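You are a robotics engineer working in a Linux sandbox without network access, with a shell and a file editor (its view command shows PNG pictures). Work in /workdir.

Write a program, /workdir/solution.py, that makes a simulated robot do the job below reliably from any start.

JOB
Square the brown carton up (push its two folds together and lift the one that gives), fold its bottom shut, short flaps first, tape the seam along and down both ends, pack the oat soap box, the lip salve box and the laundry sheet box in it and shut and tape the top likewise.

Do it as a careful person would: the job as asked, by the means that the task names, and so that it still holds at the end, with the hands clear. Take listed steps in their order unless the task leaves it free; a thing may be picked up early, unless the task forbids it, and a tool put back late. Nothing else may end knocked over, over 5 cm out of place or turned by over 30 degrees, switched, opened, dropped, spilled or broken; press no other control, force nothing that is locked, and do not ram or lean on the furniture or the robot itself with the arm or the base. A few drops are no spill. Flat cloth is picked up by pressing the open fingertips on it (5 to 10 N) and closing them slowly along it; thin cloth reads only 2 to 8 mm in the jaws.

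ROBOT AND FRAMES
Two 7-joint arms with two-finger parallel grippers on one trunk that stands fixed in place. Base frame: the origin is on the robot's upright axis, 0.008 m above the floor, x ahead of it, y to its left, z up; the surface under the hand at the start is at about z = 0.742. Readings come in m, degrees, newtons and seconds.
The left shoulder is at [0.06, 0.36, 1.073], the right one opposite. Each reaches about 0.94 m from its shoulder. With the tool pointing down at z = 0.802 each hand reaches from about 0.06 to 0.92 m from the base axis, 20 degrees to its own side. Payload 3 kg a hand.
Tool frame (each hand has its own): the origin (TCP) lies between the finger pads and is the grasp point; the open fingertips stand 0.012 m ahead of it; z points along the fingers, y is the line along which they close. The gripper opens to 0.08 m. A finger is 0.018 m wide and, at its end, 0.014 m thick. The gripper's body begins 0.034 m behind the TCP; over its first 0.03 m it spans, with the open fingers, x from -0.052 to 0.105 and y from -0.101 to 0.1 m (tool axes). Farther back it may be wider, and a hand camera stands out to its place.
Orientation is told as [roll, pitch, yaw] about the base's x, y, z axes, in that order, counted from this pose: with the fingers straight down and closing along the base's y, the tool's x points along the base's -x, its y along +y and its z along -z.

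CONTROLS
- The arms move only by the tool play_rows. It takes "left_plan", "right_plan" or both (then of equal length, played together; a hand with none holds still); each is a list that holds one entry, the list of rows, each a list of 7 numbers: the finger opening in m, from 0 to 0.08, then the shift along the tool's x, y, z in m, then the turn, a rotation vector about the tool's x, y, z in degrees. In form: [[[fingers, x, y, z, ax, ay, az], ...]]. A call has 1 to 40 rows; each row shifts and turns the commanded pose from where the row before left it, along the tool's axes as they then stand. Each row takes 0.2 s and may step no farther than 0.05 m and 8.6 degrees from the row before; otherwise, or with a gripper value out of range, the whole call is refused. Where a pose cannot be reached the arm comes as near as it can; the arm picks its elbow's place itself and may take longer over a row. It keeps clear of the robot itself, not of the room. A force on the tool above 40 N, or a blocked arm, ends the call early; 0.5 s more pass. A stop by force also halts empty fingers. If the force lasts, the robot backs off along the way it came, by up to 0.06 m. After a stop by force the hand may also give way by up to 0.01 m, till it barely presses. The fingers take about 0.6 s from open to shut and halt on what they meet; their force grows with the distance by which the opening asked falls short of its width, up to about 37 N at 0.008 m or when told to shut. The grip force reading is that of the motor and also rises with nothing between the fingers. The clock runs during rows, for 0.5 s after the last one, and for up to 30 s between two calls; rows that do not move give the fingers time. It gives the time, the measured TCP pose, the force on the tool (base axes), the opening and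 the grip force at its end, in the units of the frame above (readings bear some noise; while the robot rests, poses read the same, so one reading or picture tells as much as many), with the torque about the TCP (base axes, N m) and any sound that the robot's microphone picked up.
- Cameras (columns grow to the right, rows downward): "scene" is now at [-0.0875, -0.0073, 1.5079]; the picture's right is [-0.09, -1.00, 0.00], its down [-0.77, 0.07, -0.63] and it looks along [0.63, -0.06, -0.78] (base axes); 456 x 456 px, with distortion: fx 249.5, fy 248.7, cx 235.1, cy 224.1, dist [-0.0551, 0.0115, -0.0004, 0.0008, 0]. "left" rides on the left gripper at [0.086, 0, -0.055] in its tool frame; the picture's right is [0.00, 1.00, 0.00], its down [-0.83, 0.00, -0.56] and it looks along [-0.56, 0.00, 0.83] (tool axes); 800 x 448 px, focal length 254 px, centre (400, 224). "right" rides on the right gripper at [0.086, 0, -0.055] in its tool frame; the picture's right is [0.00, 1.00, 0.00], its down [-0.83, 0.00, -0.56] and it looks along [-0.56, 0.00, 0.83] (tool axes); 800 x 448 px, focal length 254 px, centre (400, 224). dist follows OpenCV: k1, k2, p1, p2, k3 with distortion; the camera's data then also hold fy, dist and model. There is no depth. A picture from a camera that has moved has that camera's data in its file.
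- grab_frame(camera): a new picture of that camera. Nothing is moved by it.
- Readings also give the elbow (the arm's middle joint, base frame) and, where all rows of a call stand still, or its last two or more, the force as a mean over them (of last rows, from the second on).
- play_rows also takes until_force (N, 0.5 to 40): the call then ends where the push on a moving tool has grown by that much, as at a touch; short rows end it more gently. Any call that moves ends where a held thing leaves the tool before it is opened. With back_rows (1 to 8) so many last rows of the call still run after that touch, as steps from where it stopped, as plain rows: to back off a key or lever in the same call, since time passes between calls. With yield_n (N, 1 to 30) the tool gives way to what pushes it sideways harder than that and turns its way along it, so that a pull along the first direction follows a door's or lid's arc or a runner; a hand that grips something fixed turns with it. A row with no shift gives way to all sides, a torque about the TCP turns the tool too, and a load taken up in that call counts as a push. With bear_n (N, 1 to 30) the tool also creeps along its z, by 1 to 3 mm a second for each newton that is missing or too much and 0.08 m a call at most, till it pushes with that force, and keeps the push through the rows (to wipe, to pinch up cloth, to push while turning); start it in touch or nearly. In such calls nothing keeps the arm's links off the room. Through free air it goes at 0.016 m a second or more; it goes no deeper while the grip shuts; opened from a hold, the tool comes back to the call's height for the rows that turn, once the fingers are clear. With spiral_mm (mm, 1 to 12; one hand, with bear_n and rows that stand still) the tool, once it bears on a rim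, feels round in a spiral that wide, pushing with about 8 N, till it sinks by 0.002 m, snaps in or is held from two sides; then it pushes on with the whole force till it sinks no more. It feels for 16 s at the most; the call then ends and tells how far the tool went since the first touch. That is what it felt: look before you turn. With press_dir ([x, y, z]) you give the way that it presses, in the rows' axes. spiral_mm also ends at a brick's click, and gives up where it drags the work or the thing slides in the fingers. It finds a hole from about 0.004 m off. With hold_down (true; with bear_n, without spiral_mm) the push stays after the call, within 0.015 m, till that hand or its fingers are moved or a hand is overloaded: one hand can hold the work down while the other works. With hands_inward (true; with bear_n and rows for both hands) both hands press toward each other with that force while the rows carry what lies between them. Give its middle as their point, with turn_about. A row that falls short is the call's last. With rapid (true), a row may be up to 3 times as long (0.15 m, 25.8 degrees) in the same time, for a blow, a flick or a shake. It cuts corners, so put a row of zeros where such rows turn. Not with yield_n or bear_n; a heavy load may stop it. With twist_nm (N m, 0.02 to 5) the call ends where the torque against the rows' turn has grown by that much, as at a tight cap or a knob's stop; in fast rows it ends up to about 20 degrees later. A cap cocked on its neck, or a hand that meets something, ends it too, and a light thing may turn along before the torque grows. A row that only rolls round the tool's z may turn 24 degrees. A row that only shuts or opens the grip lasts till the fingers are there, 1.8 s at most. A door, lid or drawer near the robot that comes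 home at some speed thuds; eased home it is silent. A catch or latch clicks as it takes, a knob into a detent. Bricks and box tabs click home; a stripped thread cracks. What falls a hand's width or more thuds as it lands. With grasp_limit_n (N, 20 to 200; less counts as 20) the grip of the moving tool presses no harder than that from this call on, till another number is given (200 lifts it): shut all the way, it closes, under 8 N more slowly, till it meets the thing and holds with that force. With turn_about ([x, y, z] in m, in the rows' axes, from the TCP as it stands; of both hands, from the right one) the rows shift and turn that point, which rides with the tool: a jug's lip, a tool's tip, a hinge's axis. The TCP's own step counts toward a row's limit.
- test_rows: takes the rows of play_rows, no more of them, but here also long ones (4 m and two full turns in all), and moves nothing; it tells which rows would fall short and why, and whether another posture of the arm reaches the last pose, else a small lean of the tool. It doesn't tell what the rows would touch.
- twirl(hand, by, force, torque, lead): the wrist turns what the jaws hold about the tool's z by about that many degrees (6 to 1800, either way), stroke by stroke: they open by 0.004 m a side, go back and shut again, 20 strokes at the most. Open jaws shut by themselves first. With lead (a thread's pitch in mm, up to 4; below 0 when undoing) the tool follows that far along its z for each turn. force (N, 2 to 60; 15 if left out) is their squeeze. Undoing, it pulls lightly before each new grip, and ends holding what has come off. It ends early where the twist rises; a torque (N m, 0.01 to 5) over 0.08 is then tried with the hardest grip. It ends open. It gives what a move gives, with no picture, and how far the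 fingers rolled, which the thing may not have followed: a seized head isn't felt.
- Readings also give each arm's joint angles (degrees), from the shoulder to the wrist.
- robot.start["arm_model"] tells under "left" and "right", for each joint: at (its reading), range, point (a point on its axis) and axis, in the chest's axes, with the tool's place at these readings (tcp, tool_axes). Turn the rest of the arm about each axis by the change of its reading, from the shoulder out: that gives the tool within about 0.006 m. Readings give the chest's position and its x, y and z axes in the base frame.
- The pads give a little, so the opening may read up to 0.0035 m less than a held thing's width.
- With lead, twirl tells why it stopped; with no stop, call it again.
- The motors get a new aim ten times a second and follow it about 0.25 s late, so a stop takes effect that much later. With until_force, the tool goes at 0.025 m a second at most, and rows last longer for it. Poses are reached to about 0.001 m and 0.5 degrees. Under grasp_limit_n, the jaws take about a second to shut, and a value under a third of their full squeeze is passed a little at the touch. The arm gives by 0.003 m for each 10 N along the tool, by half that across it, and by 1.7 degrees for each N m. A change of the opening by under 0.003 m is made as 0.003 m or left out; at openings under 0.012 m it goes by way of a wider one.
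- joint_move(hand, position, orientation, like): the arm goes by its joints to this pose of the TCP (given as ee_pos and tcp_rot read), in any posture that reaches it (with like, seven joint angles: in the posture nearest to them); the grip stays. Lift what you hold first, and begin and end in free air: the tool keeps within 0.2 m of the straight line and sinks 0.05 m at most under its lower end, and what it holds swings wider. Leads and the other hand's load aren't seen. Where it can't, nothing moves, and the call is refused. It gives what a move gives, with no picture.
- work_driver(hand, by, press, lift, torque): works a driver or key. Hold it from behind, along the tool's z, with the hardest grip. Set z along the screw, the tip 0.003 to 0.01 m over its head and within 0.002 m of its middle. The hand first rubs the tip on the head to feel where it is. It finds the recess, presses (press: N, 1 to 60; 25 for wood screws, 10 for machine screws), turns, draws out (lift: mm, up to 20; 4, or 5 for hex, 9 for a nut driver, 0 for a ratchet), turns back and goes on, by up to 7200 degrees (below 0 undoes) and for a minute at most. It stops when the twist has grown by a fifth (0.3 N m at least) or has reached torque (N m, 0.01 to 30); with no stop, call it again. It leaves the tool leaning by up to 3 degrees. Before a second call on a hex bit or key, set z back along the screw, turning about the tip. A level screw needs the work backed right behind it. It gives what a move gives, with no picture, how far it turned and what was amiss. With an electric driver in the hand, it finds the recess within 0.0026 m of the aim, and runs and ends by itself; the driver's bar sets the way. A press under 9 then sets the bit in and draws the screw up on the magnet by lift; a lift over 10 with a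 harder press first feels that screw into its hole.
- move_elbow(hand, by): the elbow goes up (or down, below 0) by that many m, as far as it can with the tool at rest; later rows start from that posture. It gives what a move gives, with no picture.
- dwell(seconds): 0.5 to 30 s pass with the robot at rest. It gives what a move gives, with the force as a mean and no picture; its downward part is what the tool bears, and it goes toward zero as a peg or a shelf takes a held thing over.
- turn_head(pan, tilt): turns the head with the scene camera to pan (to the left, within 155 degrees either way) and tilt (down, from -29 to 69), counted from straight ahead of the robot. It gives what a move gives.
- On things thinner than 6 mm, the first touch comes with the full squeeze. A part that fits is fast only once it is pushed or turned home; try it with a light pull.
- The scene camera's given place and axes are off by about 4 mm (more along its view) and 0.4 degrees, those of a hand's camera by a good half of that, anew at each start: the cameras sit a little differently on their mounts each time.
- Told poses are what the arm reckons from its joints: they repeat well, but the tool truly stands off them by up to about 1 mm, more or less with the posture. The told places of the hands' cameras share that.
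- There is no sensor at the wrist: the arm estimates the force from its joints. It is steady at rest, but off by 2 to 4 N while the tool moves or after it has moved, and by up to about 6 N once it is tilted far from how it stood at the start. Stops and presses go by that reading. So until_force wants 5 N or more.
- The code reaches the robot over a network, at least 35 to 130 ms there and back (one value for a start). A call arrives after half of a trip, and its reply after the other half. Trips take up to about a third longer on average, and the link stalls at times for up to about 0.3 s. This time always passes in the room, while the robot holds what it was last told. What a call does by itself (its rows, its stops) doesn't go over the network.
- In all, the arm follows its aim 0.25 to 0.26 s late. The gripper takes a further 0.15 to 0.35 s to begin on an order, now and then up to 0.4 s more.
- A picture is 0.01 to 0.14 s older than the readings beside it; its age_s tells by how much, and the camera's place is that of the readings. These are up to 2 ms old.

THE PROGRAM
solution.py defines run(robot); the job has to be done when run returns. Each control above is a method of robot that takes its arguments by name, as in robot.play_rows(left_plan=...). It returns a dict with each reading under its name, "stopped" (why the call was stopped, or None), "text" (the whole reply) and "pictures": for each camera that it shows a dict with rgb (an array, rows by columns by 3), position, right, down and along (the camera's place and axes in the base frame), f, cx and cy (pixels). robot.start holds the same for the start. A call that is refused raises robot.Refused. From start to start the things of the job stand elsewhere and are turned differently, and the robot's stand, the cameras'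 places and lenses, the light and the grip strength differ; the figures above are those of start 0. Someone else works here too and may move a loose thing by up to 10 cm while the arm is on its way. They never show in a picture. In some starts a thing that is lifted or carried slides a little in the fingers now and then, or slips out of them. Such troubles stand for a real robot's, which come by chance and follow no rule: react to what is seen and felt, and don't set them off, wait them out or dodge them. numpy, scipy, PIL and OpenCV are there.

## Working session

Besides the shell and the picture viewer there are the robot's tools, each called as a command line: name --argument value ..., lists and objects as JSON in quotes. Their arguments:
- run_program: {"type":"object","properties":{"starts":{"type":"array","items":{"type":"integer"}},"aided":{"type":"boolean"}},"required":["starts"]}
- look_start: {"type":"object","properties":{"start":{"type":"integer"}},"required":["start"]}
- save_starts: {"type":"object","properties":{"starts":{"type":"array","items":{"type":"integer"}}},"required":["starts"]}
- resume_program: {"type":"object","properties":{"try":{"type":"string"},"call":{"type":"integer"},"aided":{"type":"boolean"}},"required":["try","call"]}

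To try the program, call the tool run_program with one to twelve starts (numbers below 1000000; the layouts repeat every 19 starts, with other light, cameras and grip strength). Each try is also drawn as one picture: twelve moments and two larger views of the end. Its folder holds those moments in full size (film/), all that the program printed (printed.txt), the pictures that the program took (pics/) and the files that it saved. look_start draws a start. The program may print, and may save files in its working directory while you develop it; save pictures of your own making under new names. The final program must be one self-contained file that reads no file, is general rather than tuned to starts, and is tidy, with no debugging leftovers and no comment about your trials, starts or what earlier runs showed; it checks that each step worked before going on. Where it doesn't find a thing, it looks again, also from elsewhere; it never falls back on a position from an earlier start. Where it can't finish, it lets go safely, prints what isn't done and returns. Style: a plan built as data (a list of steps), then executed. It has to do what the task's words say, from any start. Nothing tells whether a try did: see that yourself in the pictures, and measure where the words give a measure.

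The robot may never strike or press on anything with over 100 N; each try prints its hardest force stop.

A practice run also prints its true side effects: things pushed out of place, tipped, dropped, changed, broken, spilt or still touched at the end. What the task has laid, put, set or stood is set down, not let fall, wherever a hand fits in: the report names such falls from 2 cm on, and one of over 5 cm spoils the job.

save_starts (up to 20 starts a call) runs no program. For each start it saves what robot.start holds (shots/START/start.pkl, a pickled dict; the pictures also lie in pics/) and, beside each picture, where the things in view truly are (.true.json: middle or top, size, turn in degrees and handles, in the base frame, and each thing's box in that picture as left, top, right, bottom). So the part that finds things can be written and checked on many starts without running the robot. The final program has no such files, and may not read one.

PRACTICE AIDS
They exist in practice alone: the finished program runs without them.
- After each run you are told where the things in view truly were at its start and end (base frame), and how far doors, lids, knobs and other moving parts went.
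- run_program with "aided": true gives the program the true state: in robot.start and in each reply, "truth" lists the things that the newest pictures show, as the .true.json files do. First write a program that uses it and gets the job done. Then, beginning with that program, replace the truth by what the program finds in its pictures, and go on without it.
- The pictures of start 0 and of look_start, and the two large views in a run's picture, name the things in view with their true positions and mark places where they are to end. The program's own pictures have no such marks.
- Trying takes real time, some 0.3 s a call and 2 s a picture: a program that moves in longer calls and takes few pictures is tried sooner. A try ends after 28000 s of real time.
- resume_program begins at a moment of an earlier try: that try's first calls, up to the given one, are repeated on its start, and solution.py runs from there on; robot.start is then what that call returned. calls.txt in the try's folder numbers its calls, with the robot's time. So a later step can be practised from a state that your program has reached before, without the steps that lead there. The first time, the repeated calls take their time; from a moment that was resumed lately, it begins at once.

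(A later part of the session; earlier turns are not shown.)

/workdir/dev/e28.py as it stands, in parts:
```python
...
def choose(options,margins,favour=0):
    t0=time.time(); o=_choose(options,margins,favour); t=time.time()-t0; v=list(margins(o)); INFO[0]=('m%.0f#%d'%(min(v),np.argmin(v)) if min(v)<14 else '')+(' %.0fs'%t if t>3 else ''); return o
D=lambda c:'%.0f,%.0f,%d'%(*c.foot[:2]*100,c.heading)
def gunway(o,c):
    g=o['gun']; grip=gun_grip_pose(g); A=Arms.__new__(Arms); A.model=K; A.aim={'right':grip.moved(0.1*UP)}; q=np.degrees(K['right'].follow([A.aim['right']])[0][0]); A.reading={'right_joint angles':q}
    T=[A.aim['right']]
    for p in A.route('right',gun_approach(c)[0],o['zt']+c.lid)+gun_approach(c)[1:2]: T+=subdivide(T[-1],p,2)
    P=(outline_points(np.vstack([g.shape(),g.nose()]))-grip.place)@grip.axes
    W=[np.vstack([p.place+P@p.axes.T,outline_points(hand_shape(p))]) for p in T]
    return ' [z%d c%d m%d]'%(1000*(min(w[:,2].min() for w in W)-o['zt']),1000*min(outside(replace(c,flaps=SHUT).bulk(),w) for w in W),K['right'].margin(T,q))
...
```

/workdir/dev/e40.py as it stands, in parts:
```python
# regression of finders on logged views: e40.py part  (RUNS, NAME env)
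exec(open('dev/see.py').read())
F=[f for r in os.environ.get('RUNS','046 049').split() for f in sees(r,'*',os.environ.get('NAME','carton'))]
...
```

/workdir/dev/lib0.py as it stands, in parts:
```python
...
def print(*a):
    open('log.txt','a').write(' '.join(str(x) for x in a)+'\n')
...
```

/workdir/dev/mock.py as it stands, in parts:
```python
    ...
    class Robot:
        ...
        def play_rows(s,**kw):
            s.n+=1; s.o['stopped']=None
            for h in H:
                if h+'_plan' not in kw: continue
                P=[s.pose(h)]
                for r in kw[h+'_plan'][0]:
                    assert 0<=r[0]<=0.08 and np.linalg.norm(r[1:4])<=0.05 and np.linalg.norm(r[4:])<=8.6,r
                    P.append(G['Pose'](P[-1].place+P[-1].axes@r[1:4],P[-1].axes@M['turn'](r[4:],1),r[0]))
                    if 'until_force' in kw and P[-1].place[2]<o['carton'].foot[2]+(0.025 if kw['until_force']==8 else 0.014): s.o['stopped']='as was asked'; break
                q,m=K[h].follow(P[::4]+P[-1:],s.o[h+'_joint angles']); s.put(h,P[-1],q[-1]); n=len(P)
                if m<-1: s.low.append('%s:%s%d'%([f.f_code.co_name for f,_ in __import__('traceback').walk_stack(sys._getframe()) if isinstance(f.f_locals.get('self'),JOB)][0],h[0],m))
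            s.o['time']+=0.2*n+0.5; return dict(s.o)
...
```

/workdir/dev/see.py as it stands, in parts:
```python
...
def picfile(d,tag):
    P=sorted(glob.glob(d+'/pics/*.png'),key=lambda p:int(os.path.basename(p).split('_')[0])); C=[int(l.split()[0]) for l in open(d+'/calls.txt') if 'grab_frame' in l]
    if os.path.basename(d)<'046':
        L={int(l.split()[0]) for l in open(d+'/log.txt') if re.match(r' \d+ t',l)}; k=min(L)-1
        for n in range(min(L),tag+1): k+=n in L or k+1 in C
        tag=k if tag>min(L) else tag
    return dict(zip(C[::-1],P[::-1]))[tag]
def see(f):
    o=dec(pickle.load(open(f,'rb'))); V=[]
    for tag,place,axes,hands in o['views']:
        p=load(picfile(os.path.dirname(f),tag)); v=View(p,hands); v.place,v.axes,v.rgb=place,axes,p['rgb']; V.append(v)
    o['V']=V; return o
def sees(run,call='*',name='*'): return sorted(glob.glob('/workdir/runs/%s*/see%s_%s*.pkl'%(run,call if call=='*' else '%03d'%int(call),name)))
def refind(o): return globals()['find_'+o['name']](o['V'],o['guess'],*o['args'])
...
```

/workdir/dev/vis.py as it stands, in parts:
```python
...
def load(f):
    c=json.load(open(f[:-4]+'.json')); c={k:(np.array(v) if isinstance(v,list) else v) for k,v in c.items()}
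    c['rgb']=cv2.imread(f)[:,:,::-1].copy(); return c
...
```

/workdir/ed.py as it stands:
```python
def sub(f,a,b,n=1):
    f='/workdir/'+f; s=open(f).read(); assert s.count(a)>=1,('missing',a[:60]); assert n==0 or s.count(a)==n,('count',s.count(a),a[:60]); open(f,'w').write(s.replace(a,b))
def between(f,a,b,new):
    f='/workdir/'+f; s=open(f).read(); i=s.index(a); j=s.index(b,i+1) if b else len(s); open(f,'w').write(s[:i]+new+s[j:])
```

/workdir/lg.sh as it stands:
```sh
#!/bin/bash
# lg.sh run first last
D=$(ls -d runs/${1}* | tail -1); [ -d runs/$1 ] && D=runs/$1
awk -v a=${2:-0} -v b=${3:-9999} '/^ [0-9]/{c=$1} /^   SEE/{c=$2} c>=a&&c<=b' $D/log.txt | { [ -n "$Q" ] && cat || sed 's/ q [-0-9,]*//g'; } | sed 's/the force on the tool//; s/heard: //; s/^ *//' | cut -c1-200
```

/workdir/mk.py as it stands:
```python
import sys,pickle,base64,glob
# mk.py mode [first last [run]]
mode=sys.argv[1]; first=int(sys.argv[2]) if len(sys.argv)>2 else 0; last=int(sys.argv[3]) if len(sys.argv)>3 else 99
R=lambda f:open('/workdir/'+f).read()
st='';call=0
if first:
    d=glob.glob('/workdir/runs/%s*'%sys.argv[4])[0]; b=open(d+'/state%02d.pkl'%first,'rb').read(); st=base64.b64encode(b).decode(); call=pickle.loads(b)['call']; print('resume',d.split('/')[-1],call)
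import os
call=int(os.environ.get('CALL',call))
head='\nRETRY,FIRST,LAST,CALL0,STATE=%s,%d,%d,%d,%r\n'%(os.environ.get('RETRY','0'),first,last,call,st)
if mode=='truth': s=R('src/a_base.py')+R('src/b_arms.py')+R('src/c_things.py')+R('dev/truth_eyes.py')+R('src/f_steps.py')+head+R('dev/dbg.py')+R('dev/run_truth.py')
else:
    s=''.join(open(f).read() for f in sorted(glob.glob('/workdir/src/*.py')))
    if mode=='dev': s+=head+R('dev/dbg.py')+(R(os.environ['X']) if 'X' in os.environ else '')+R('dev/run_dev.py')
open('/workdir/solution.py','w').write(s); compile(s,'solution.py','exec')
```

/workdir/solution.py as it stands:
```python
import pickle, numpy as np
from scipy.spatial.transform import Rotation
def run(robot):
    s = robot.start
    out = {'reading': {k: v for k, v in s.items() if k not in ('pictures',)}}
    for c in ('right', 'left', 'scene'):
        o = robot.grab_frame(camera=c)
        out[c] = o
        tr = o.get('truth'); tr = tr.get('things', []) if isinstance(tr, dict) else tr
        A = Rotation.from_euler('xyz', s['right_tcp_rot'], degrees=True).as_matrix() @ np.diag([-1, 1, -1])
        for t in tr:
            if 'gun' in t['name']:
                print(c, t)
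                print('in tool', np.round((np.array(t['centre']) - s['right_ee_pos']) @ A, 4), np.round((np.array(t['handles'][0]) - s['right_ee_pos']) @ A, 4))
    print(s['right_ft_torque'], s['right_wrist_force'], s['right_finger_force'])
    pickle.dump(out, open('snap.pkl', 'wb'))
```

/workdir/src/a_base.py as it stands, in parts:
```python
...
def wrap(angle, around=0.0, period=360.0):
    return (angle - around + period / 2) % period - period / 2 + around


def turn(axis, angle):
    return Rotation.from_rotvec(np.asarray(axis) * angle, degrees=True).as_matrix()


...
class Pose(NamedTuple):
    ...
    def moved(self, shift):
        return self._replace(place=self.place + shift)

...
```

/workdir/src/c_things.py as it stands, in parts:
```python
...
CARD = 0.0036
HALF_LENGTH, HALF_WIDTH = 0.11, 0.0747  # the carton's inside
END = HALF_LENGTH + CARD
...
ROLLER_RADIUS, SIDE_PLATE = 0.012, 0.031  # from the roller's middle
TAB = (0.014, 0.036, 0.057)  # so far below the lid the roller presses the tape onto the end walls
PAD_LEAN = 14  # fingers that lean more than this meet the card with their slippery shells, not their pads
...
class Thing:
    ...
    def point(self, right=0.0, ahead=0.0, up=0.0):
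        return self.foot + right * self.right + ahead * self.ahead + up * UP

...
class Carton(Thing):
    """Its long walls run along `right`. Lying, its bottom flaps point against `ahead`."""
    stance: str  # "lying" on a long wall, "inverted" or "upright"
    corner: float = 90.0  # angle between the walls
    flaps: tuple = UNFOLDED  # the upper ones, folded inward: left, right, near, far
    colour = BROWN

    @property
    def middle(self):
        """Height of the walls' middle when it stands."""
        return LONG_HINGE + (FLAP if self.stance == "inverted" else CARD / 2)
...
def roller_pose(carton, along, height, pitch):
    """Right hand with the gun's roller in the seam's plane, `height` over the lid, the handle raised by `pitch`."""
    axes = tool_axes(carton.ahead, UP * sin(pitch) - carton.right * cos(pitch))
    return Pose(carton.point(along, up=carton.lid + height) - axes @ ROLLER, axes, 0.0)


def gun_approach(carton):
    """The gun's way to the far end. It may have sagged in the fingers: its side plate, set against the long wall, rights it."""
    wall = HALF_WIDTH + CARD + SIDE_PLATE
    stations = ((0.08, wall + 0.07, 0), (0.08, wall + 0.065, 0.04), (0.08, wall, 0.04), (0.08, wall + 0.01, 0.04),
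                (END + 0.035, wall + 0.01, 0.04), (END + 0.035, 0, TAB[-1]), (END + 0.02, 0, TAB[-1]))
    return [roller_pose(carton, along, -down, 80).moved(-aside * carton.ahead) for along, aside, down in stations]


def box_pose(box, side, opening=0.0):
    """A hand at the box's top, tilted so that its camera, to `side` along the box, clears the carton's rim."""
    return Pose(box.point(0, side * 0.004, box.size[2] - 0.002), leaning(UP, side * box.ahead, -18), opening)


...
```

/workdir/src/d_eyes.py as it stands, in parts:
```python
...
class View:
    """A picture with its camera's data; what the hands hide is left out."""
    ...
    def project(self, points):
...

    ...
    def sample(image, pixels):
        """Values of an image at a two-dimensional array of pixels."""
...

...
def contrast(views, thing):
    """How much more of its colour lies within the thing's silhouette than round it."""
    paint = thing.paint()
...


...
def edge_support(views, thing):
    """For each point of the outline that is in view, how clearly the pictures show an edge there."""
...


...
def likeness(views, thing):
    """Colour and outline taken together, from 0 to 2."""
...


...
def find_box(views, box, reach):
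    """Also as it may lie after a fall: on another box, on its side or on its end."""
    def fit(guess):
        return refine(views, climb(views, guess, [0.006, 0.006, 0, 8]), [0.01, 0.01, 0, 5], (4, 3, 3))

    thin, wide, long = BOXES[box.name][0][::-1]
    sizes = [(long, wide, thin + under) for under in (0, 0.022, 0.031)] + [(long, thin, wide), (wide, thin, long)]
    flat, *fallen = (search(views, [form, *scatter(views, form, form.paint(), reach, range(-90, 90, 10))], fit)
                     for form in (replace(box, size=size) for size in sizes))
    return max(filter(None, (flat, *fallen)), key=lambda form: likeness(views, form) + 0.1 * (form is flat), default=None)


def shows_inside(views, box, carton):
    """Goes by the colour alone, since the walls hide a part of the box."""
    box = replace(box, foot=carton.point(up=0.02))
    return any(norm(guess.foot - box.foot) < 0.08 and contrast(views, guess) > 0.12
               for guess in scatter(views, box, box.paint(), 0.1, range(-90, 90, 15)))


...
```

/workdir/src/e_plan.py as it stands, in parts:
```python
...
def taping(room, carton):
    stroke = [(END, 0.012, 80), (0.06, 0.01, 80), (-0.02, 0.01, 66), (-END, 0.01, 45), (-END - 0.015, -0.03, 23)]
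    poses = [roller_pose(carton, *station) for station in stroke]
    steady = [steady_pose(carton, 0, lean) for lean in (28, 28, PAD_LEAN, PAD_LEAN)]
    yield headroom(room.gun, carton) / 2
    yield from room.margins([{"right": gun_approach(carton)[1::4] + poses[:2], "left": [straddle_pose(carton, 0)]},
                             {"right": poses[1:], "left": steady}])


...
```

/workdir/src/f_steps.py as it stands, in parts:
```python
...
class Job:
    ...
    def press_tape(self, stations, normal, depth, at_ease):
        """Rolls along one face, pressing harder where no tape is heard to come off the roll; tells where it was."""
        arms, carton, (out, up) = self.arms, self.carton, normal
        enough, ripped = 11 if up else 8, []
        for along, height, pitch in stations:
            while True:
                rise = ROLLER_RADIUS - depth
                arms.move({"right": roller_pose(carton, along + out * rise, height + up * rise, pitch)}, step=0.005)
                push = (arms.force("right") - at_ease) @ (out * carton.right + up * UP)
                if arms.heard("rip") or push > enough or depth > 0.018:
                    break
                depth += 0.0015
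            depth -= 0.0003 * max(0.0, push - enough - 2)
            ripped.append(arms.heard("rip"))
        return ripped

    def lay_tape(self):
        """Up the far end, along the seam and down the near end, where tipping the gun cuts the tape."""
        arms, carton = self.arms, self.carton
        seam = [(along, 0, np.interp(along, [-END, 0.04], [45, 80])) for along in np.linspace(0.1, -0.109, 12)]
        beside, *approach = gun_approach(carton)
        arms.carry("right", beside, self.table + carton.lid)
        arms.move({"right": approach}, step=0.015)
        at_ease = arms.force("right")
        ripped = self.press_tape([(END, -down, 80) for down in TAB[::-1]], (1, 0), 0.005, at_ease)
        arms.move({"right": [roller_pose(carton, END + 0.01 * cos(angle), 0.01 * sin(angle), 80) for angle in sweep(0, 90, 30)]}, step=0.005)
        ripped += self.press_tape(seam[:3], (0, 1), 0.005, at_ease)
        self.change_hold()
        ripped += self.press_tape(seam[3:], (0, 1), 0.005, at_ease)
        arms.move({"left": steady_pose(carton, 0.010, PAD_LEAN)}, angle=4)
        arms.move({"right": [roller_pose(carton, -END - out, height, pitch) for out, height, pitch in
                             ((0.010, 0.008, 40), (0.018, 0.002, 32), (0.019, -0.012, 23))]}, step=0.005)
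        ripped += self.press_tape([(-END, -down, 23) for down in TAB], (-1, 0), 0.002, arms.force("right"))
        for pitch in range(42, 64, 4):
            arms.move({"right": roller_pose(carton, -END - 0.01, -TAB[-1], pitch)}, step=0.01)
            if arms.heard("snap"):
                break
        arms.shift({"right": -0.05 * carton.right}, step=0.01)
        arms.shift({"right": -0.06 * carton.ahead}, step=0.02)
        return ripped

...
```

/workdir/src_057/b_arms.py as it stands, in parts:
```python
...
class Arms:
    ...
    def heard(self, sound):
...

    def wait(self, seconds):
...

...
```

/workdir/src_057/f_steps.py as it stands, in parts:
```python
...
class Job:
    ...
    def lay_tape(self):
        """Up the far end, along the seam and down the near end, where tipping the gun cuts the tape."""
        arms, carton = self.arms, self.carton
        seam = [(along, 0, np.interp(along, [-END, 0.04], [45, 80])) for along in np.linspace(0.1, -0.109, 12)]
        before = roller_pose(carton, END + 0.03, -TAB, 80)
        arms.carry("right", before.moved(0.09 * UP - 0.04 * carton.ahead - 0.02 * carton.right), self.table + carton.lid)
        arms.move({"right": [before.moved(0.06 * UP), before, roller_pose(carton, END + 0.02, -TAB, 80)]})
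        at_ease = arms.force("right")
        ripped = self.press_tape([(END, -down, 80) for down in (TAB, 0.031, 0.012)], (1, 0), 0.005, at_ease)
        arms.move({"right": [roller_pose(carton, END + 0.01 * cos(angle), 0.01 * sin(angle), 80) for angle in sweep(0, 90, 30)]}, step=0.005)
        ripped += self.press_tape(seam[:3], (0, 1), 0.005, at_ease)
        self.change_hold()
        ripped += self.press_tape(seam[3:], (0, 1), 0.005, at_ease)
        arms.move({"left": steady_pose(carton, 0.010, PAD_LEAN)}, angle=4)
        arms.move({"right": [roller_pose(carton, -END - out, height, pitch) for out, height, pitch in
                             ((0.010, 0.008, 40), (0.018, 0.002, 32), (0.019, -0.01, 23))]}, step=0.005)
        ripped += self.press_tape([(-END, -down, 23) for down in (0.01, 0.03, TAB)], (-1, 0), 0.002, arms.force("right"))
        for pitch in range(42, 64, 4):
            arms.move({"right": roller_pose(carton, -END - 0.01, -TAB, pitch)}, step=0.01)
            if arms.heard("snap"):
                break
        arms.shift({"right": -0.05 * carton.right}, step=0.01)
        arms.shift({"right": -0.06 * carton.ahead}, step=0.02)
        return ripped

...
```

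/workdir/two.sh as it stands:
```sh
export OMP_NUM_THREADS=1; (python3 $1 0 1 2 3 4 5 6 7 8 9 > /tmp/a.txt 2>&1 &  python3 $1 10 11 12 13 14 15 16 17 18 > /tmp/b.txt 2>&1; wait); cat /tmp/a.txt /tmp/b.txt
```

```bash
cd /workdir && export OMP_NUM_THREADS=1 && cat > /tmp/t.py <<'EOF'
exec(open('dev/see.py').read())
for f in ['/workdir/runs/049_start51/see012_box3.pkl','/workdir/runs/057_start51/see012_box3.pkl']+sees('055','*','box')+sees('056','*','box'):
    o=see(f); r=refind(o); t=o['true']
    print(f[14:],t and t.foot.round(3),r and ((r.foot-t.foot).round(3),round(wrap(r.heading-t.heading,0,180)),r.size,round(contrast(o['V'],r),2),edge_support(o['V'],r).mean().round(2),len(edge_support(o['V'],r)),round(likeness(o['V'],r),2)))
EOF
python3 /tmp/t.py; grep -h NOTE runs/05[56]*/log.txt | cut -c1-100; bash two.sh dev/e28.py
```

```text
049_start51/see012_box3.pkl [ 0.794 -0.029  0.755] (array([-0.016,  0.054,  0.001]), -6, (0.088, 0.055, 0.054), np.float64(0.65), np.float32(0.74), 24, np.float64(1.33))
057_start51/see012_box3.pkl [ 0.794 -0.029  0.755] (array([-0.024,  0.059,  0.001]), -12, (0.088, 0.032, 0.055), np.float64(0.69), np.float32(0.73), 26, np.float64(1.37))
056_start55/see244_box4.pkl [0.641 0.201 0.752] (array([0.002, 0.001, 0.001]), 1, (0.088, 0.055, 0.032), np.float64(0.73), np.float32(0.98), 48, np.float64(1.67))
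056_start55/see260_box5.pkl [0.641 0.201 0.752] (array([0.001, 0.   , 0.001]), 0, (0.088, 0.055, 0.032), np.float64(0.74), np.float32(0.99), 48, np.float64(1.69))
056_start55/see275_box6.pkl [0.63  0.117 0.774] (array([ 0.001, -0.   , -0.021]), 0, (0.088, 0.055, 0.054), np.float64(0.69), np.float32(0.82), 50, np.float64(1.47))
056_start55/see278_box7.pkl [0.63  0.117 0.774] (array([ 0.001, -0.019, -0.021]), -4, (0.088, 0.055, 0.032), np.float64(0.42), np.float32(0.73), 48, np.float64(1.12))
056_start55/see281_box8.pkl [0.63  0.117 0.774] (array([ 0.001, -0.001, -0.021]), 0, (0.088, 0.055, 0.054), np.float64(0.74), np.float32(0.98), 54, np.float64(1.68))
056_start55/see284_box9.pkl [0.63  0.117 0.774] (array([ 0.006, -0.012, -0.021]), 1, (0.088, 0.055, 0.032), np.float64(0.53), np.float32(0.83), 48, np.float64(1.33))
056_start55/see287_box10.pkl [0.63  0.117 0.774] (array([ 0.001, -0.001, -0.021]), 0, (0.088, 0.055, 0.054), np.float64(0.72), np.float32(0.99), 54, np.float64(1.67))
056_start55/see290_box11.pkl [0.63  0.117 0.774] (array([ 0.005, -0.013, -0.021]), 1, (0.088, 0.055, 0.032), np.float64(0.52), np.float32(0.85), 48, np.float64(1.34))
056_start55/see307_box12.pkl [ 0.58  -0.067  0.748] None
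056_start55/see310_box13.pkl [ 0.58  -0.067  0.748] (array([0.   , 0.003, 0.005]), -89, (0.055, 0.032, 0.088), np.float64(0.49), np.float32(0.92), 48, np.float64(1.37))
056_start55/see312_box14.pkl [ 0.58  -0.067  0.748] (array([-0.005, -0.024,  0.005]), -11, (0.088, 0.055, 0.054), np.float64(0.33), np.float32(0.92), 54, np.float64(1.22))
056_start55/see319_box15.pkl [0.639 0.112 0.752] (array([ 0.001, -0.   ,  0.001]), 0, (0.075, 0.05, 0.022), np.float64(0.86), np.float32(0.97), 48, np.float64(1.79))
056_start55/see323_box16.pkl [0.639 0.112 0.752] (array([ 0.001, -0.   ,  0.001]), 0, (0.075, 0.05, 0.022), np.float64(0.83), np.float32(0.99), 48, np.float64(1.78))
056_start55/see339_box17.pkl [0.639 0.112 0.752] (array([ 0.001, -0.   ,  0.001]), 0, (0.075, 0.05, 0.022), np.float64(0.86), np.float32(0.98), 48, np.float64(1.8))
056_start55/see354_box18.pkl [0.622 0.039 0.782] (array([ 0.006, -0.006, -0.029]), 1, (0.075, 0.05, 0.044), np.float64(0.68), np.float32(0.92), 46, np.float64(1.56))
056_start55/see358_box19.pkl [0.622 0.039 0.782] (array([ 0.002, -0.002, -0.029]), 0, (0.075, 0.05, 0.053), np.float64(0.81), np.float32(0.98), 56, np.float64(1.76))
056_start55/see362_box20.pkl [0.622 0.039 0.782] (array([ 0.002, -0.002, -0.029]), 0, (0.075, 0.05, 0.053), np.float64(0.79), np.float32(0.89), 56, np.float64(1.65))
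056_start55/see372_box21.pkl [0.647 0.037 0.752] (array([ 0.001, -0.   ,  0.001]), -1, (0.105, 0.052, 0.03), np.float64(0.28), np.float32(0.8), 42, np.float64(1.05))
NOTE dropped 0.3
NOTE after gun [0.642, -0.606, 0.777] 17.0 0 [[0.558, -0.649, 0.777]]
NOTE dropped 0.45
NOTE after gun [0.641, -0.605, 0.777] 17.0 0 [[0.557, -0.65, 0.777]]
NOTE dropped 0.6
NOTE dropped oat soap box 0.15
NOTE [0.641, 0.201, 0.768] -175.0 0 [0.752, 0.784]
NOTE dropped oat soap box 0.3
NOTE [0.63, 0.117, 0.79] 137.0 0 [0.774, 0.806]
NOTE dropped oat soap box 0.45
NOTE [0.58, -0.067, 0.795] -78.0 115 [0.748, 0.841]
NOTE dropped lip salve box 0.15
NOTE [0.639, 0.112, 0.763] 176.0 0 [0.752, 0.774]
NOTE dropped lip salve box 0.3
NOTE [0.622, 0.039, 0.793] 143.0 0 [0.782, 0.804]
 0 drag [ 0. -2.] 0 |spot 61,-13,70 |tape 61,-6,110 m13#10 8s [z99 c66 m18]|roll 62,-17,70 |p1L - m10#0|p2R - m10#0|p3R 61,-21,100 |s 61,-21,70 |tape 64,-17,100  8s [z47 c66 m20]
 1 drag [-1. -5.] 0 |spot 62,-13,70 |tape 66,2,90  12s [z99 c66 m36]|roll 66,-6,80 |p1L - m12#0|p2L - m10#0|p3L - m11#0|s 65,-10,60 |tape 66,-6,70  3s [z47 c66 m47]
 2 drag [-3.  5.] 0 |spot 57,-19,70 |tape 56,-15,110 m6#9 5s [z99 c66 m26]|roll - m13#0|p1R - m10#0|p2R 59,-27,100 |p3R - |s 57,-30,60 |l - m12#0|tape 57,-15,100 m2#10 6s [z47 c66 m36]
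 3 drag [-2. -1.] 0 |spot 65,-13,60 |tape 68,-5,70  [z99 c66 m39]|roll 66,-9,110 |p1L 64,-6,130  6s|s 64,-6,70 |l - m12#0|tape - m13#0 [z47 c66 m40]
 4 drag - |spot 62,-13,70 |tape 65,3,80  9s [z99 c66 m44]|roll 62,-13,80 |p1L - m11#0|p2L - m10#0|p3L - m10#0|s 62,-13,60 |tape 65,-6,70  12s [z47 c66 m44]
 5 drag [-3. -2.] 12 |spot 59,-13,70 |tape 59,2,110 m11#10 11s [z99 c66 m24]|roll 63,-9,80 |p1L - m11#0|p2L - m10#0|p3L - m11#0|s 60,-17,60 |l - m14#0|tape 62,-9,70 m7#9 7s [z47 c66 m29]
 6 drag [-3.  4.] -12 |spot 62,-13,70 |tape 65,3,90  18s [z99 c66 m37]|roll 64,-5,80 |p1L - m12#0|p2L - m10#0|p3L - m11#0|s 63,-9,60 |l - m12#0|tape 60,-9,110  5s [z47 c66 m19]
 7 drag [-6.  1.] -12 |spot 62,-13,70 |tape 63,-17,100 m10#10 5s [z99 c66 m22]|roll 64,-21,110 |p1R 65,-25,110 |p2R - m13#0|p3L 65,-10,70 m11#14 10s|l - m13#0|tape - m10#0 [z47 c66 m42]
 8 drag [-5. -1.] 0 |spot 63,-13,70 |tape 67,-2,80  6s [z99 c66 m44]|roll 65,-14,80 |p1L - m10#0|p2L - m10#0|p3L - m10#0|s - m11#0|tape 64,-18,100  [z47 c66 m19]
 9 drag [-6.  6.] -24 |spot 60,-13,70 |tape 59,-21,100 m6#10 [z99 c66 m27]|roll - m13#0|p1R 60,-25,90 |p2R - m14#0|p3L 63,-13,70 m11#13 10s|l - m12#0|tape 62,-21,100  6s [z47 c66 m22]
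10 drag - |spot 66,-13,60 |tape 68,-5,70  [z99 c66 m39]|roll 66,-13,70 |p1L - m11#0|p2L - m10#0|p3L - m11#0|tape 68,-5,70  [z47 c66 m40]
11 drag [-7. -6.] 0 |spot 68,-13,70 m10#9 11s|s 67,-16,60 m10#0 4s|l 67,-16,70 m12#8 4s|tape 66,-12,100 m12#7 4s [z99 c66 m17]|roll 68,-20,110 |p1R - |p2L 69,-12,80 m10#14|p3L - m10#0|s 67,-20,70 m13#6 11s|l - m13#0|tape 70,-12,70  7s [z47 c66 m35]
12 drag [-0.  0.] 12 |spot 61,-13,70 |tape 64,3,80  9s [z99 c66 m48]|p1L - m10#0|p2L - m10#0|p3L 63,-5,120  6s|s 63,-5,70 |l - m12#0|tape - m12#0 [z47 c66 m42]
13 drag [-6. -1.] 12 |spot 64,-16,60 |tape - m5#0 [z99 c66 m35]|roll 63,-24,110 |p1R - m7#0|p2R - m13#0|p3R - |s 63,-24,70 |tape 62,-20,100 m14#10 8s [z47 c66 m22]
14 drag [-6. -4.] 0 |spot 62,-13,70 |tape 65,3,80  9s [z99 c66 m38]|roll 62,-9,70 |p1L 60,-5,120  8s|p2L - m13#0|s 60,-5,80 |l 59,-9,80 |tape 59,-9,110  [z47 c66 m21]
15 drag - |spot 66,-19,70 m11#10 11s|s - m11#0|tape 66,-15,100 m13#10 8s [z99 c66 m8]|roll 68,-27,100 |p1R - |p2R - m13#0|p3L 66,-15,60 m11#14 4s|l - m13#0|tape - m9#0 [z47 c66 m16]
16 drag [-6. -4.] 0 m2#6 4s|spot 60,-25,70 m4#1|s - m14#0|tape 60,-33,90 m7#9 5s [z99 c66 m24]|roll 60,-33,110 |p1R 55,-37,80 m9#7 5s|p2R 55,-37,90 |p3R - |s 58,-30,70 |tape 59,-26,100 m12#9 4s [z47 c66 m22]
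17 drag [-2. -1.] -24 |spot 59,-13,70 |tape 61,-21,100 m9#10 7s [z99 c66 m25]|roll 59,-17,110 |p1L - m10#0|p2L - m10#0|p3R 62,-25,100 |s 61,-28,70 |l - m13#0|tape 58,-13,110 m13#9 12s [z47 c66 m22]
18 drag [-7.  2.] -24 |spot 60,-13,70 |tape 59,-9,110 m11#10 8s [z99 c66 m22]|roll 63,-21,80 |p1R - m14#0|p2R - m11#0|p3R - m13#0|s 61,-28,70 |l - m12#0|tape 57,-28,100 m12#14 9s [z47 c66 m26]
```

```bash
cd /workdir && export OMP_NUM_THREADS=1 && python3 - <<'EOF'
from ed import *
between('src/d_eyes.py','''    return max(filter(None, (flat, *fallen))''','''

def shows_inside''','''    fallen = [form for form in fallen if form and edge_support(views, form).mean() > 0.8]
    return max(filter(None, (flat, *fallen)), key=lambda form: likeness(views, form) + 0.1 * (form is flat), default=None)
''')
EOF
sed "s/INFO\[0\]=('m%.0f#%d'%(min(v),np.argmin(v)) if min(v)<14/INFO[0]=(str(np.round(v).astype(int).tolist()) if min(v)<8/" dev/e28.py > /tmp/e28.py; python3 /tmp/e28.py 2 5 9
```

```text
 2 drag [-3.  5.] 0 |spot 57,-19,70 |tape 56,-15,110 [11, 112, 150, 132, 220, 12, 60, 27, 41, 6, 8, 49, 55, 142, 39, 25, 104] 5s [z99 c66 m26]|p1R - |p2R 59,-27,100 |p3R - |s 57,-30,60 |tape 57,-15,100 [16, 70, 118, 88, 241, 12, 12, 34, 46, 40, 2, 47, 48, 50, 17, 25, 104] 5s [z47 c66 m36]
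 5 drag [-3. -2.] 12 |spot 59,-13,70 |tape 59,2,110  10s [z99 c66 m24]|roll 63,-9,80 |s 60,-17,60 |tape 62,-9,70 [13, 152, 161, 131, 47, 35, 41, 48, 73, 7, 37, 25, 20, 27, 26, 105] 7s [z47 c66 m29]
 9 drag [-6.  6.] -24 |spot 60,-13,70 |tape 59,-21,100 [42, 42, 85, 62, 170, 308, 79, 29, 35, 13, 6, 38, 55, 134, 39, 27, 111] [z99 c66 m27]|p1R 60,-25,90 |p2R - |p3L 63,-13,70  10s|tape 62,-21,100  6s [z47 c66 m22]
```

```bash
cd /workdir && export OMP_NUM_THREADS=1 && python3 - <<'EOF'
from ed import *
between('src/c_things.py','def gun_approach','def box_pose(','''def gun_approach(carton):
    """The gun's way to the far end. It may have sagged in the fingers: its side plate, swung onto the long wall, rights it."""
    wall = HALF_WIDTH + CARD + SIDE_PLATE
    stations = ((0.08, wall, 0.04), (0.08, wall + 0.01, 0.04), (END + 0.035, wall + 0.01, 0.04),
                (END + 0.035, 0, TAB[-1]), (END + 0.02, 0, TAB[-1]))
    poses = [roller_pose(carton, along, -down, 80).moved(-aside * carton.ahead) for along, aside, down in stations]
    swung = poses[1]._replace(axes=turn(carton.right, -20) @ poses[1].axes)
    return [swung.moved(0.04 * UP - 0.03 * carton.ahead), swung, *poses]


''')
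sub('src/e_plan.py',"gun_approach(carton)[1::4]","gun_approach(carton)[1::2]")
sub('dev/e28.py',"    W=[np.vstack","    P=np.vstack([P,P@turn([0,1,0],19).T]); W=[np.vstack")
EOF
bash two.sh dev/e28.py | sed 's/|\(spot\|s\|l\|roll\|p[123][LR]\) [^|]*//g'
```

```text
 0 drag [ 0. -2.] 0 |tape 61,-6,110 m13#10 10s [z39 c12 m22]|tape 63,-21,100  5s [z39 c12 m26]
 1 drag [-1. -5.] 0 |tape 66,2,90  13s [z39 c12 m34]|tape 66,-6,70  4s [z39 c12 m49]
 2 drag [-3.  5.] 0 |tape 56,-15,110 m7#9 6s [z39 c12 m29]|tape 57,-15,100 m2#10 6s [z39 c12 m39]
 3 drag [-2. -1.] 0 |tape 68,-5,70  [z39 c12 m39]|tape - m13#0 [z39 c12 m40]
 4 drag - |tape 65,3,80  10s [z39 c12 m44]|tape 54,1,120  13s [z37 c12 m25]
 5 drag [-3. -2.] 12 |tape 59,2,110 m11#10 12s [z39 c12 m25]|tape 62,-9,70 m7#9 7s [z39 c12 m29]
 6 drag [-3.  4.] -12 |tape 65,3,90  20s [z39 c12 m37]|tape 60,-9,110  5s [z39 c12 m25]
 7 drag [-6.  1.] -12 |tape 64,-21,100 m10#9 5s [z39 c12 m22]|tape - m10#0 [z39 c12 m42]
 8 drag [-5. -1.] 0 |tape 67,-2,80  7s [z39 c12 m42]|tape 64,-18,100  [z39 c12 m24]
 9 drag [-6.  6.] -24 |tape 59,-21,100 m6#10 [z39 c12 m31]|tape 62,-21,100  6s [z39 c12 m27]
10 drag - |tape 68,-5,70  [z39 c12 m39]|tape 68,-5,70  [z39 c12 m40]
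11 drag [-7. -6.] 0 |tape 66,-12,100 m12#7 4s [z39 c12 m21]|tape 70,-12,70  7s [z39 c12 m35]
12 drag [-0.  0.] 12 |tape 64,3,80  10s [z39 c12 m45]|tape - m12#0 [z39 c12 m44]
13 drag [-6. -1.] 12 |tape - m5#0 [z39 c12 m39]|tape 61,-23,100 m14#9 8s [z39 c12 m28]
14 drag [-6. -4.] 0 |tape 65,3,80  10s [z39 c12 m38]|tape 59,-9,110  [z38 c12 m27]
15 drag - |tape 66,-15,100 m13#10 8s [z39 c12 m16]|tape - m9#0 [z39 c12 m16]
16 drag [-6. -4.] 0 m2#6 4s|tape 60,-33,90 m7#9 6s [z39 c12 m29]|tape 59,-26,100 m13#10 4s [z39 c12 m29]
17 drag [-2. -1.] -24 |tape 61,-21,100 m9#10 8s [z39 c12 m28]|tape 58,-13,110  12s [z39 c12 m28]
18 drag [-7.  2.] -24 |tape 59,-9,110 m11#10 9s [z39 c12 m25]|tape 57,-28,100 m12#14 9s [z39 c12 m32]
```

```bash
cd /workdir && export OMP_NUM_THREADS=1 && RETRY=1 python3 mk.py dev && python3 dev/mock.py 0 13 && RETRY=1 python3 mk.py dev 15 99 057_start50
```

```text
0 t885 END t885 
13 t796 lay_tape:r-5 put_gun_back:r-4 END t796 
resume 057_start50 720
```

resume_program --try "057_start50" --call 720 --aided true

```text
start 50: the program ran to its end; ended at 1509 s after 103 calls; force stops 0; side effects: none; picture: runs/062_start50/film.png
truly, at the start (base frame, m): brown carton middle [0.686, 0.025, 0.746], turned -101.0 degrees; oat soap box middle [0.521, 0.427, 0.765], turned -168.0 degrees; brown carton inside top [0.643, 0.034, 0.823], turned -101.0 degrees; lip salve box middle [0.533, 0.344, 0.76], turned -177.0 degrees; laundry sheet box middle [0.544, 0.265, 0.764], turned -170.0 degrees; brown carton back bottom flap middle [0.57, -0.105, 0.755], turned to 0.0 degrees (shut 90.0, open 0.0); brown carton right bottom flap middle [0.567, -0.14, 0.749], turned to -0.0 degrees (shut 90.0, open 0.0); brown carton front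 bottom flap middle [0.599, 0.042, 0.746], turned to 0.0 degrees (shut 90.0, open 0.0); brown carton left bottom flap middle [0.61, 0.076, 0.753], turned to 0.0 degrees (shut 90.0, open 0.0); brown carton back wall middle [0.657, -0.122, 0.755], turned to 178.0 degrees (shut 90.0, open 0.0); brown carton left wall middle [0.693, 0.06, 0.753], turned to 2.0 degrees (shut 90.0, open 0.0); brown carton back top flap middle [0.745, -0.139, 0.755], turned to 0.0 degrees (shut 90.0, open 0.0); toiletries tray middle [0.532, 0.348, 0.75], turned -172.0 degrees; brown carton front top flap middle [0.774, 0.008, 0.746], turned to 0.0 degrees (shut 90.0, open 0.0); brown carton left top flap middle [0.776, 0.043, 0.753], turned to 0.0 degrees (shut 90.0, open 0.0)
truly, at the end (base frame, m): brown carton middle [0.63, -0.061, 0.797], turned 170.0 degrees; toiletries tray middle [0.532, 0.348, 0.75], turned -172.0 degrees; brown carton right top flap middle [0.572, 0.026, 0.844], turned to 90.0 degrees (shut 90.0, open 0.0); brown carton back top flap middle [0.653, 0.052, 0.847], turned to 90.3 degrees (shut 90.0, open 0.0); brown carton right wall middle [0.535, 0.034, 0.797], turned to 91.2 degrees (shut 90.0, open 0.0); brown carton back wall middle [0.66, 0.089, 0.797], turned to 88.8 degrees (shut 90.0, open 0.0); brown carton front top flap middle [0.636, -0.024, 0.847], turned to 90.3 degrees (shut 90.0, open 0.0)
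truly, parts that move: brown carton back bottom flap turns from 90 (shut) to 0 (open) degrees: 0 at the start, 0 to 90.4 on the way, 90 at the end; brown carton right bottom flap turns from 90 (shut) to 0 (open) degrees: -0 at the start, -0 to 90.6 on the way, 89.7 at the end; brown carton front bottom flap turns from 90 (shut) to 0 (open) degrees: 0 at the start, 0 to 90.3 on the way, 90 at the end; brown carton left bottom flap turns from 90 (shut) to 0 (open) degrees: 0 at the start, 0 to 90.5 on the way, 89.7 at the end; brown carton back wall turns from 90 (shut) to 0 (open) degrees: 178 at the start, 87.5 to 178 on the way, 88.8 at the end; brown carton left wall turns from 90 (shut) to 0 (open) degrees: 2 at the start, 2 to 92.4 on the way, 91.2 at the end; brown carton back top flap turns from 90 (shut) to 0 (open) degrees: 0 at the start, -102.3 to 90.3 on the way, 90.3 at the end; brown carton front top flap turns from 90 (shut) to 0 (open) degrees: 0 at the start, 0 to 90.3 on the way, 90.3 at the end
```

```bash
cd /workdir && ./lg.sh 062 720 830 | sed -n '/SEE.*gun/,$p' | sed 's/| l [^|]*|/|/' | cut -c1-80 | awk '{printf "%s ;", $0} /pressed|SEE/{print ""}' | sed 's/ t[0-9]* | r//g'
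```

```text
SEE 767 gun r0.16 true (678,-408,745) 7.0 roll 0 err 1,1,1/0.4 q0.67,0.95 ;
768 679,-407,775 F -1,2,2 w60.1 ;769 678,-407,776 F -2,2,6 w22.0 ;770 679,-407,874 F 1,1,-4 w22.0 ;771 699,-148,1033 F -2,2,-5 w22.0 ;772 779,-10,976 F -4,4,-4 w22.0 ;773 767,-8,976 F -2,1,-4 w22.0 ;774 766,-8,976 F -1,1,-4 w22.0 ;775 764,-8,976 F -0,0,-4 w22.0 ;776 763,-8,976 F -0,1,-5 w22.0 rip ;777 763,-8,997 F -2,-1,-7 w22.3 snap, rip ;778 763,-8,1018 F -2,-1,-6 w22.3 rip ;pressed 1,1,1 ;
779 760,-7,1043 F -4,2,-4 w22.0 ;780 746,-4,1043 F -3,2,3 w22.0 rip ;781 728,-0,1043 F -2,1,3 w22.0 rip ;782 709,3,1043 F -3,2,4 w22.0 rip ;pressed 1,1,1 ;
783 709,3,1043 F -4,2,6 w22.0 ;784 t1431 | l 601,185,906 F -1,-3,1 w69.8 ;785 t1436 | l 676,175,906 F -1,-1,1 w79.7 ;786 t1439 | l 658,76,864 F -4,-2,12 w79.7 ;787 691,7,1043 F -3,1,6 w22.0 rip ;788 660,12,1043 F -3,3,6 w22.0 rip ;789 628,18,1041 F -4,1,4 w22.0 rip ;790 597,24,1039 F -3,2,6 w22.0 rip ;791 564,31,1035 F -3,1,8 w22.0 rip ;792 533,36,1030 F -5,-1,5 w22.0 rip ;793 501,42,1024 F -2,2,2 w22.0 rip ;794 470,48,1018 F -2,2,4 w22.0 rip ;795 440,53,1010 F -3,2,2 w22.0 rip ;pressed 1,1,1,1,1,1,1,1,1 ;
796 t1458 | l 658,73,863 F -5,-4,14 w79.7 ;797 367,68,939 F -3,1,-4 w22.0 ;798 374,66,936 F -10,2,-2 w22.0 ;799 375,66,936 F -11,3,-2 w22.0 rip ;800 375,66,914 F -8,3,-3 w22.0 ;801 376,66,914 F -10,3,-3 w22.0 rip ;802 377,66,893 F -10,3,-2 w22.3 snap, rip ;pressed 1,1,1 ;
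803 415,58,937 F -7,3,-4 w22.3 ;804 426,56,945 F -6,2,-5 w22.3 ;805 436,54,951 F -8,3,-5 w22.3 snap ;806 387,64,951 F -3,1,-5 w22.3 ;807 375,4,950 F -3,4,-3 w22.3 ;808 376,5,1080 F -6,3,-6 w22.0 ;809 t1479 | l 657,73,905 F -1,-2,-0 w79.7 ;810 t1480 | l 679,192,906 F -1,-1,1 w79.7 ;811 t1481 | l 678,191,1016 F 0,-2,1 w79.7 ;812 t1484 | l 440,270,1105 F 0,0,0 w79.7 ;813 679,-406,822 F -1,1,-4 w22.0 ;814 680,-406,776 F -1,2,5 w22.0 ;815 680,-406,777 F -1,1,1 w60.1 ;816 679,-407,1015 F -0,3,-0 w60.1 ;817 t1499 | l 579,130,1136 F -1,-2,-1 w79.7 ;818 669,-118,1136 F 0,-2,-0 w60.1 ;819 669,-119,1136 F -0,-1,1 w80.0 ;SEE 821 carton r0.25 true (645,14,745) 80.1 upr c88.8 f90,90,90,90 err 0,0,1/-0. ;
SEE 821 carton r0.25 true (645,14,745) 80.1 upr c88.8 f90,90,90,90 err 0,1,1/-0. ;
taped 1.00 ;STEP 16 take the hands away call 821 t1503 ;822 440,-501,1106 F 1,3,2 w80.0 ;823 t1509 | l 440,270,1105 F 1,-2,1 w79.7 ;END t1509 ;
```

```bash
cd /workdir && grep -c "snap, rip\|rip, snap" runs/0[3-6]*/log.txt | grep -v ":0"; ls runs/062_start50/film; python3 -c "
from PIL import Image
i=Image.open('runs/062_start50/film.png'); print(i.size)"
```

```text
runs/030_start0/log.txt:1
runs/031_start0/log.txt:1
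runs/033_start0/log.txt:2
runs/041_start2/log.txt:1
runs/046_start48/log.txt:1
runs/046_start49/log.txt:2
runs/049_start55/log.txt:1
runs/057_start50/log.txt:4
runs/057_start51/log.txt:1
runs/057_start54/log.txt:1
runs/062_start50/log.txt:2
00_332s.png
01_390s.png
02_435s.png
03_514s.png
04_602s.png
05_705s.png
06_783s.png
07_915s.png
08_1072s.png
09_1261s.png
10_1344s.png
11_1509s.png
(1280, 1000)
```

```bash
cd /workdir && for r in 046_start48 046_start49 049_start55 057_start51 057_start54 041_start2; do echo $r $(awk '/^STEP/{s=$2} /pressed/{n++} /snap, rip/{print "step",s,"part",n%4,$1}' runs/$r/log.txt); done; ./lg.sh 046_start49 330 400 | grep -B3 -A3 "snap, rip" | sed 's/| l [^|]*|/|/' | cut -c1-80
```

```text
046_start48 step 16 part 3 460
046_start49 step 16 part 3 369 step 16 part 0 370
049_start55 step 15 part 0 380
057_start51 step 15 part 0 454
057_start54 step 15 part 3 451
041_start2 step 11 part 0 285
366 t769 | r 419,-163,970 F -10,1,-2 w22.1 rip
367 t770 | r 421,-162,956 F -9,2,-3 w22.1
368 t771 | r 422,-162,956 F -11,1,-2 w22.1 rip
369 t772 | r 433,-163,943 F -9,-0,-2 w22.1 rip, snap, rip
pressed 1,1,1
370 t773 | r 446,-163,955 F -7,-0,-2 w22.1 snap, rip
371 t775 | r 397,-162,955 F -5,0,-3 w22.1
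372 t777 | r 395,-163,1092 F -6,1,-4 w22.1 snap
373 t778 | l 682,-103,916 F -2,-1,-2 w79.6
```

View /workdir/runs/062_start50/film.png

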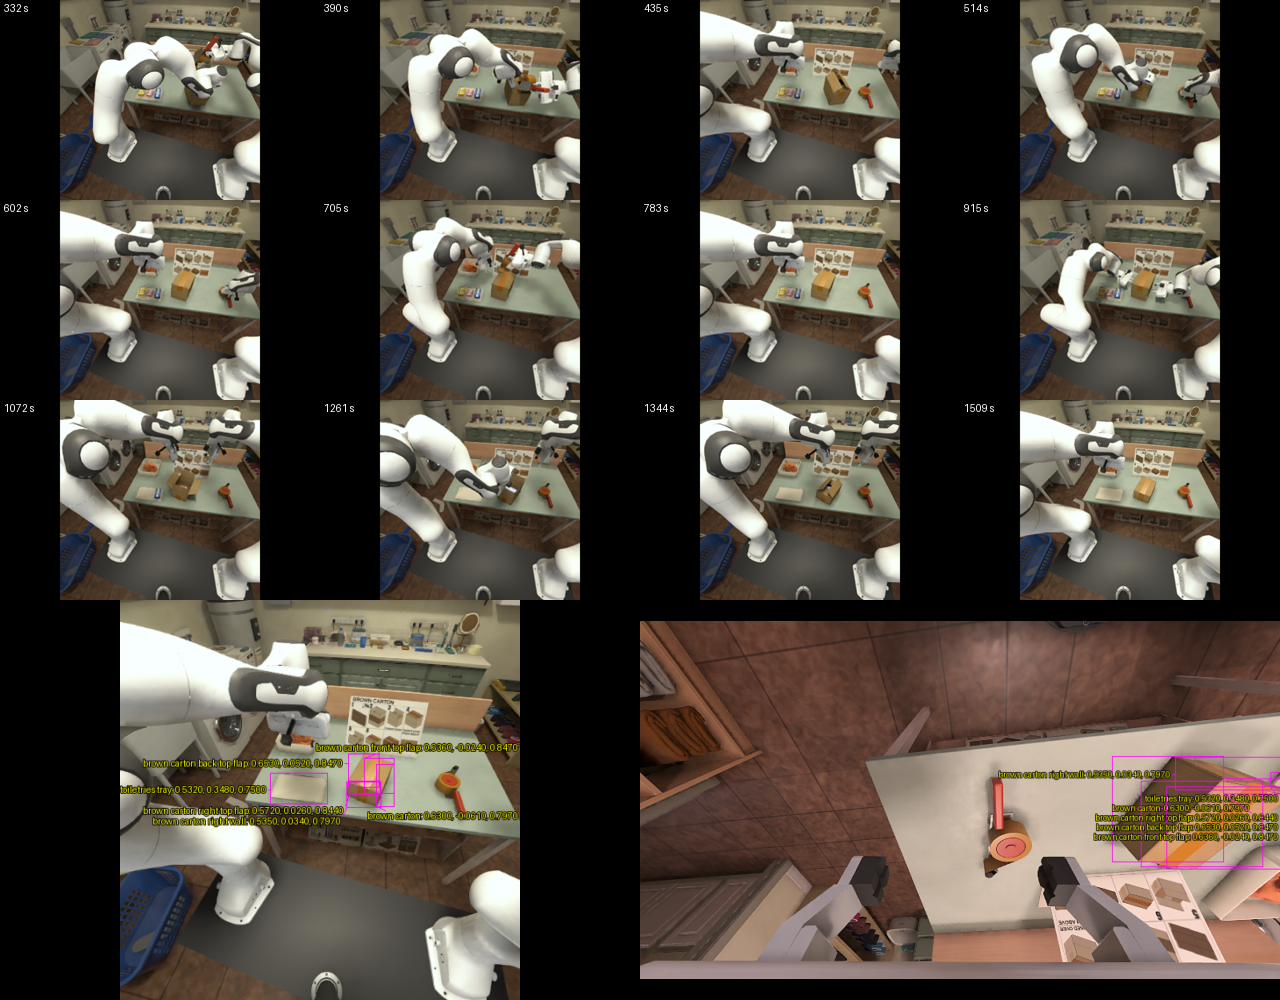

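```bash
cd /workdir && export OMP_NUM_THREADS=1 && cat > dev/tab.py <<'EOF'
# tab.py run:piccall:x,y,z:heading:stance -> rectified near end wall
exec(open('dev/see.py').read())
ims=[]
for a in sys.argv[1:]:
    r,c,p,h,st=a.split(':'); d=glob.glob('runs/%s*'%r)[0]; P=load(picfile(d,int(c))); v=View(P,np.zeros((0,4,3))); C=Carton(np.array(eval(p))/1000,float(h),{'i':'inverted','u':'upright'}[st])
    G=np.array([[C.point(-END,-y/3000,C.lid-z/3000) for y in range(-180,180)] for z in range(-30,360)])
    im=v.sample(P['rgb'],v.project(G))[...,::-1].copy(); im=np.clip(im*1.6,0,255).astype(np.uint8)
    for z in range(0,120,10): cv2.line(im,(60,30+3*z),(85,30+3*z),(0,255,0)); cv2.putText(im,str(z),(25,34+3*z),0,0.45,(0,255,0))
    ims.append(im)
cv2.imwrite('m.png',np.hstack(ims))
EOF
grep -h "SEE 328 carton\|SEE 191 carton" runs/057_start53/log.txt | cut -c1-80; grep -h "SEE 808 carton\|SEE 426 carton\|SEE 228 carton" runs/057_start50/log.txt | cut -c1-80; grep -h "TROUBLE" runs/057_start54/log.txt | cut -c1-40
```

```text
   SEE 191 carton r0.25 true (672,-189,758) 101.5 inv c87.9 f90,90,90,90 err -2,
   SEE 328 carton r0.25 true (681,-264,758) 99.9 upr c92.1 f0,0,-59,-59 err -2,1
   SEE 228 carton r0.25 true (636,-80,745) 113.9 inv c92.4 f89,89,51,53 err -1,0
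   SEE 228 carton r0.25 true (636,-80,745) 113.9 inv c92.4 f89,89,51,53 err -0,0
   SEE 426 carton r0.25 true (655,40,745) 80.3 inv c92.3 f90,90,90,90 err 1,0,1/
   SEE 426 carton r0.25 true (655,40,745) 80.3 inv c92.3 f90,90,90,90 err 1,0,1/
   SEE 808 carton r0.25 true (639,-36,745) 71.2 upr c88.1 f88,88,48,49 err 0,-0,
   SEE 808 carton r0.25 true (639,-36,745) 71.2 upr c88.1 f88,88,48,49 err 1,-1,
TROUBLE 10 #230 pack lay_in the carton h
TROUBLE 10 #255 pack lay_in the carton h
```

```bash
cd /workdir && export OMP_NUM_THREADS=1 && python3 dev/tab.py 057_start53:181:672,-189,758:101.5:i 057_start53:329:681,-264,758:99.9:u 057_start50:427:655,40,745:80.3:i 057_start54:231:566,-362,754:89.2:u
```

```text
(no output)
```

View /workdir/m.png

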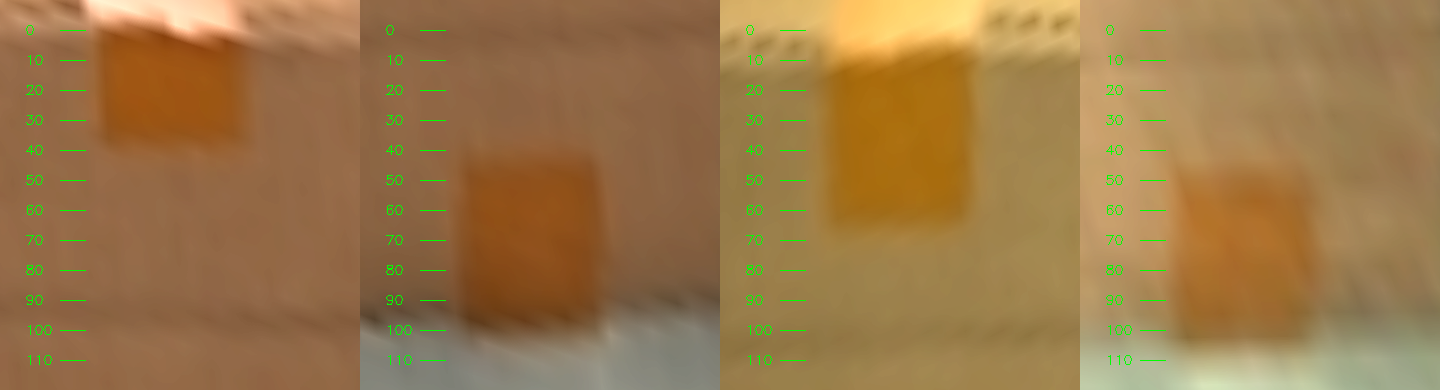

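```bash
cd /workdir && export OMP_NUM_THREADS=1 && python3 - <<'EOF'
from ed import *
sub('src/c_things.py','TAB = (0.014, 0.036, 0.057)','TAB = (0.01, 0.029, 0.0465)')
sub('src/f_steps.py',"(0.019, -0.012, 23)","(0.019, -0.01, 23)")
sub('src/f_steps.py','''            ripped.append(arms.heard("rip"))
''','''            ripped.append(arms.heard("rip"))
            arms.wait(0.5)  # lest two rips sound as one
''')
EOF
RETRY=1 python3 mk.py dev; sed "s/h\[0\],m))/h[0],m)); m<-1 and print(P[0].place.round(2),P[-1].place.round(2),np.degrees(q[-1]).round())/" dev/mock.py > /tmp/mock.py; python3 /tmp/mock.py 13 2 16 11 15
```

```text
[ 0.39 -0.02  1.03] [ 0.36 -0.07  1.03] [ 37. -26.  -4. 173. 150.  61. -34.]
[ 0.36 -0.07  1.03] [ 0.36 -0.07  1.16] [ 41. -46.  -1. 165. 143.  35. -17.]
13 t811 lay_tape:r-5 put_gun_back:r-3 END t811 
2 t801 END t801 
16 t832 END t832 
11 t924 END t924 
15 t816 END t816 
```

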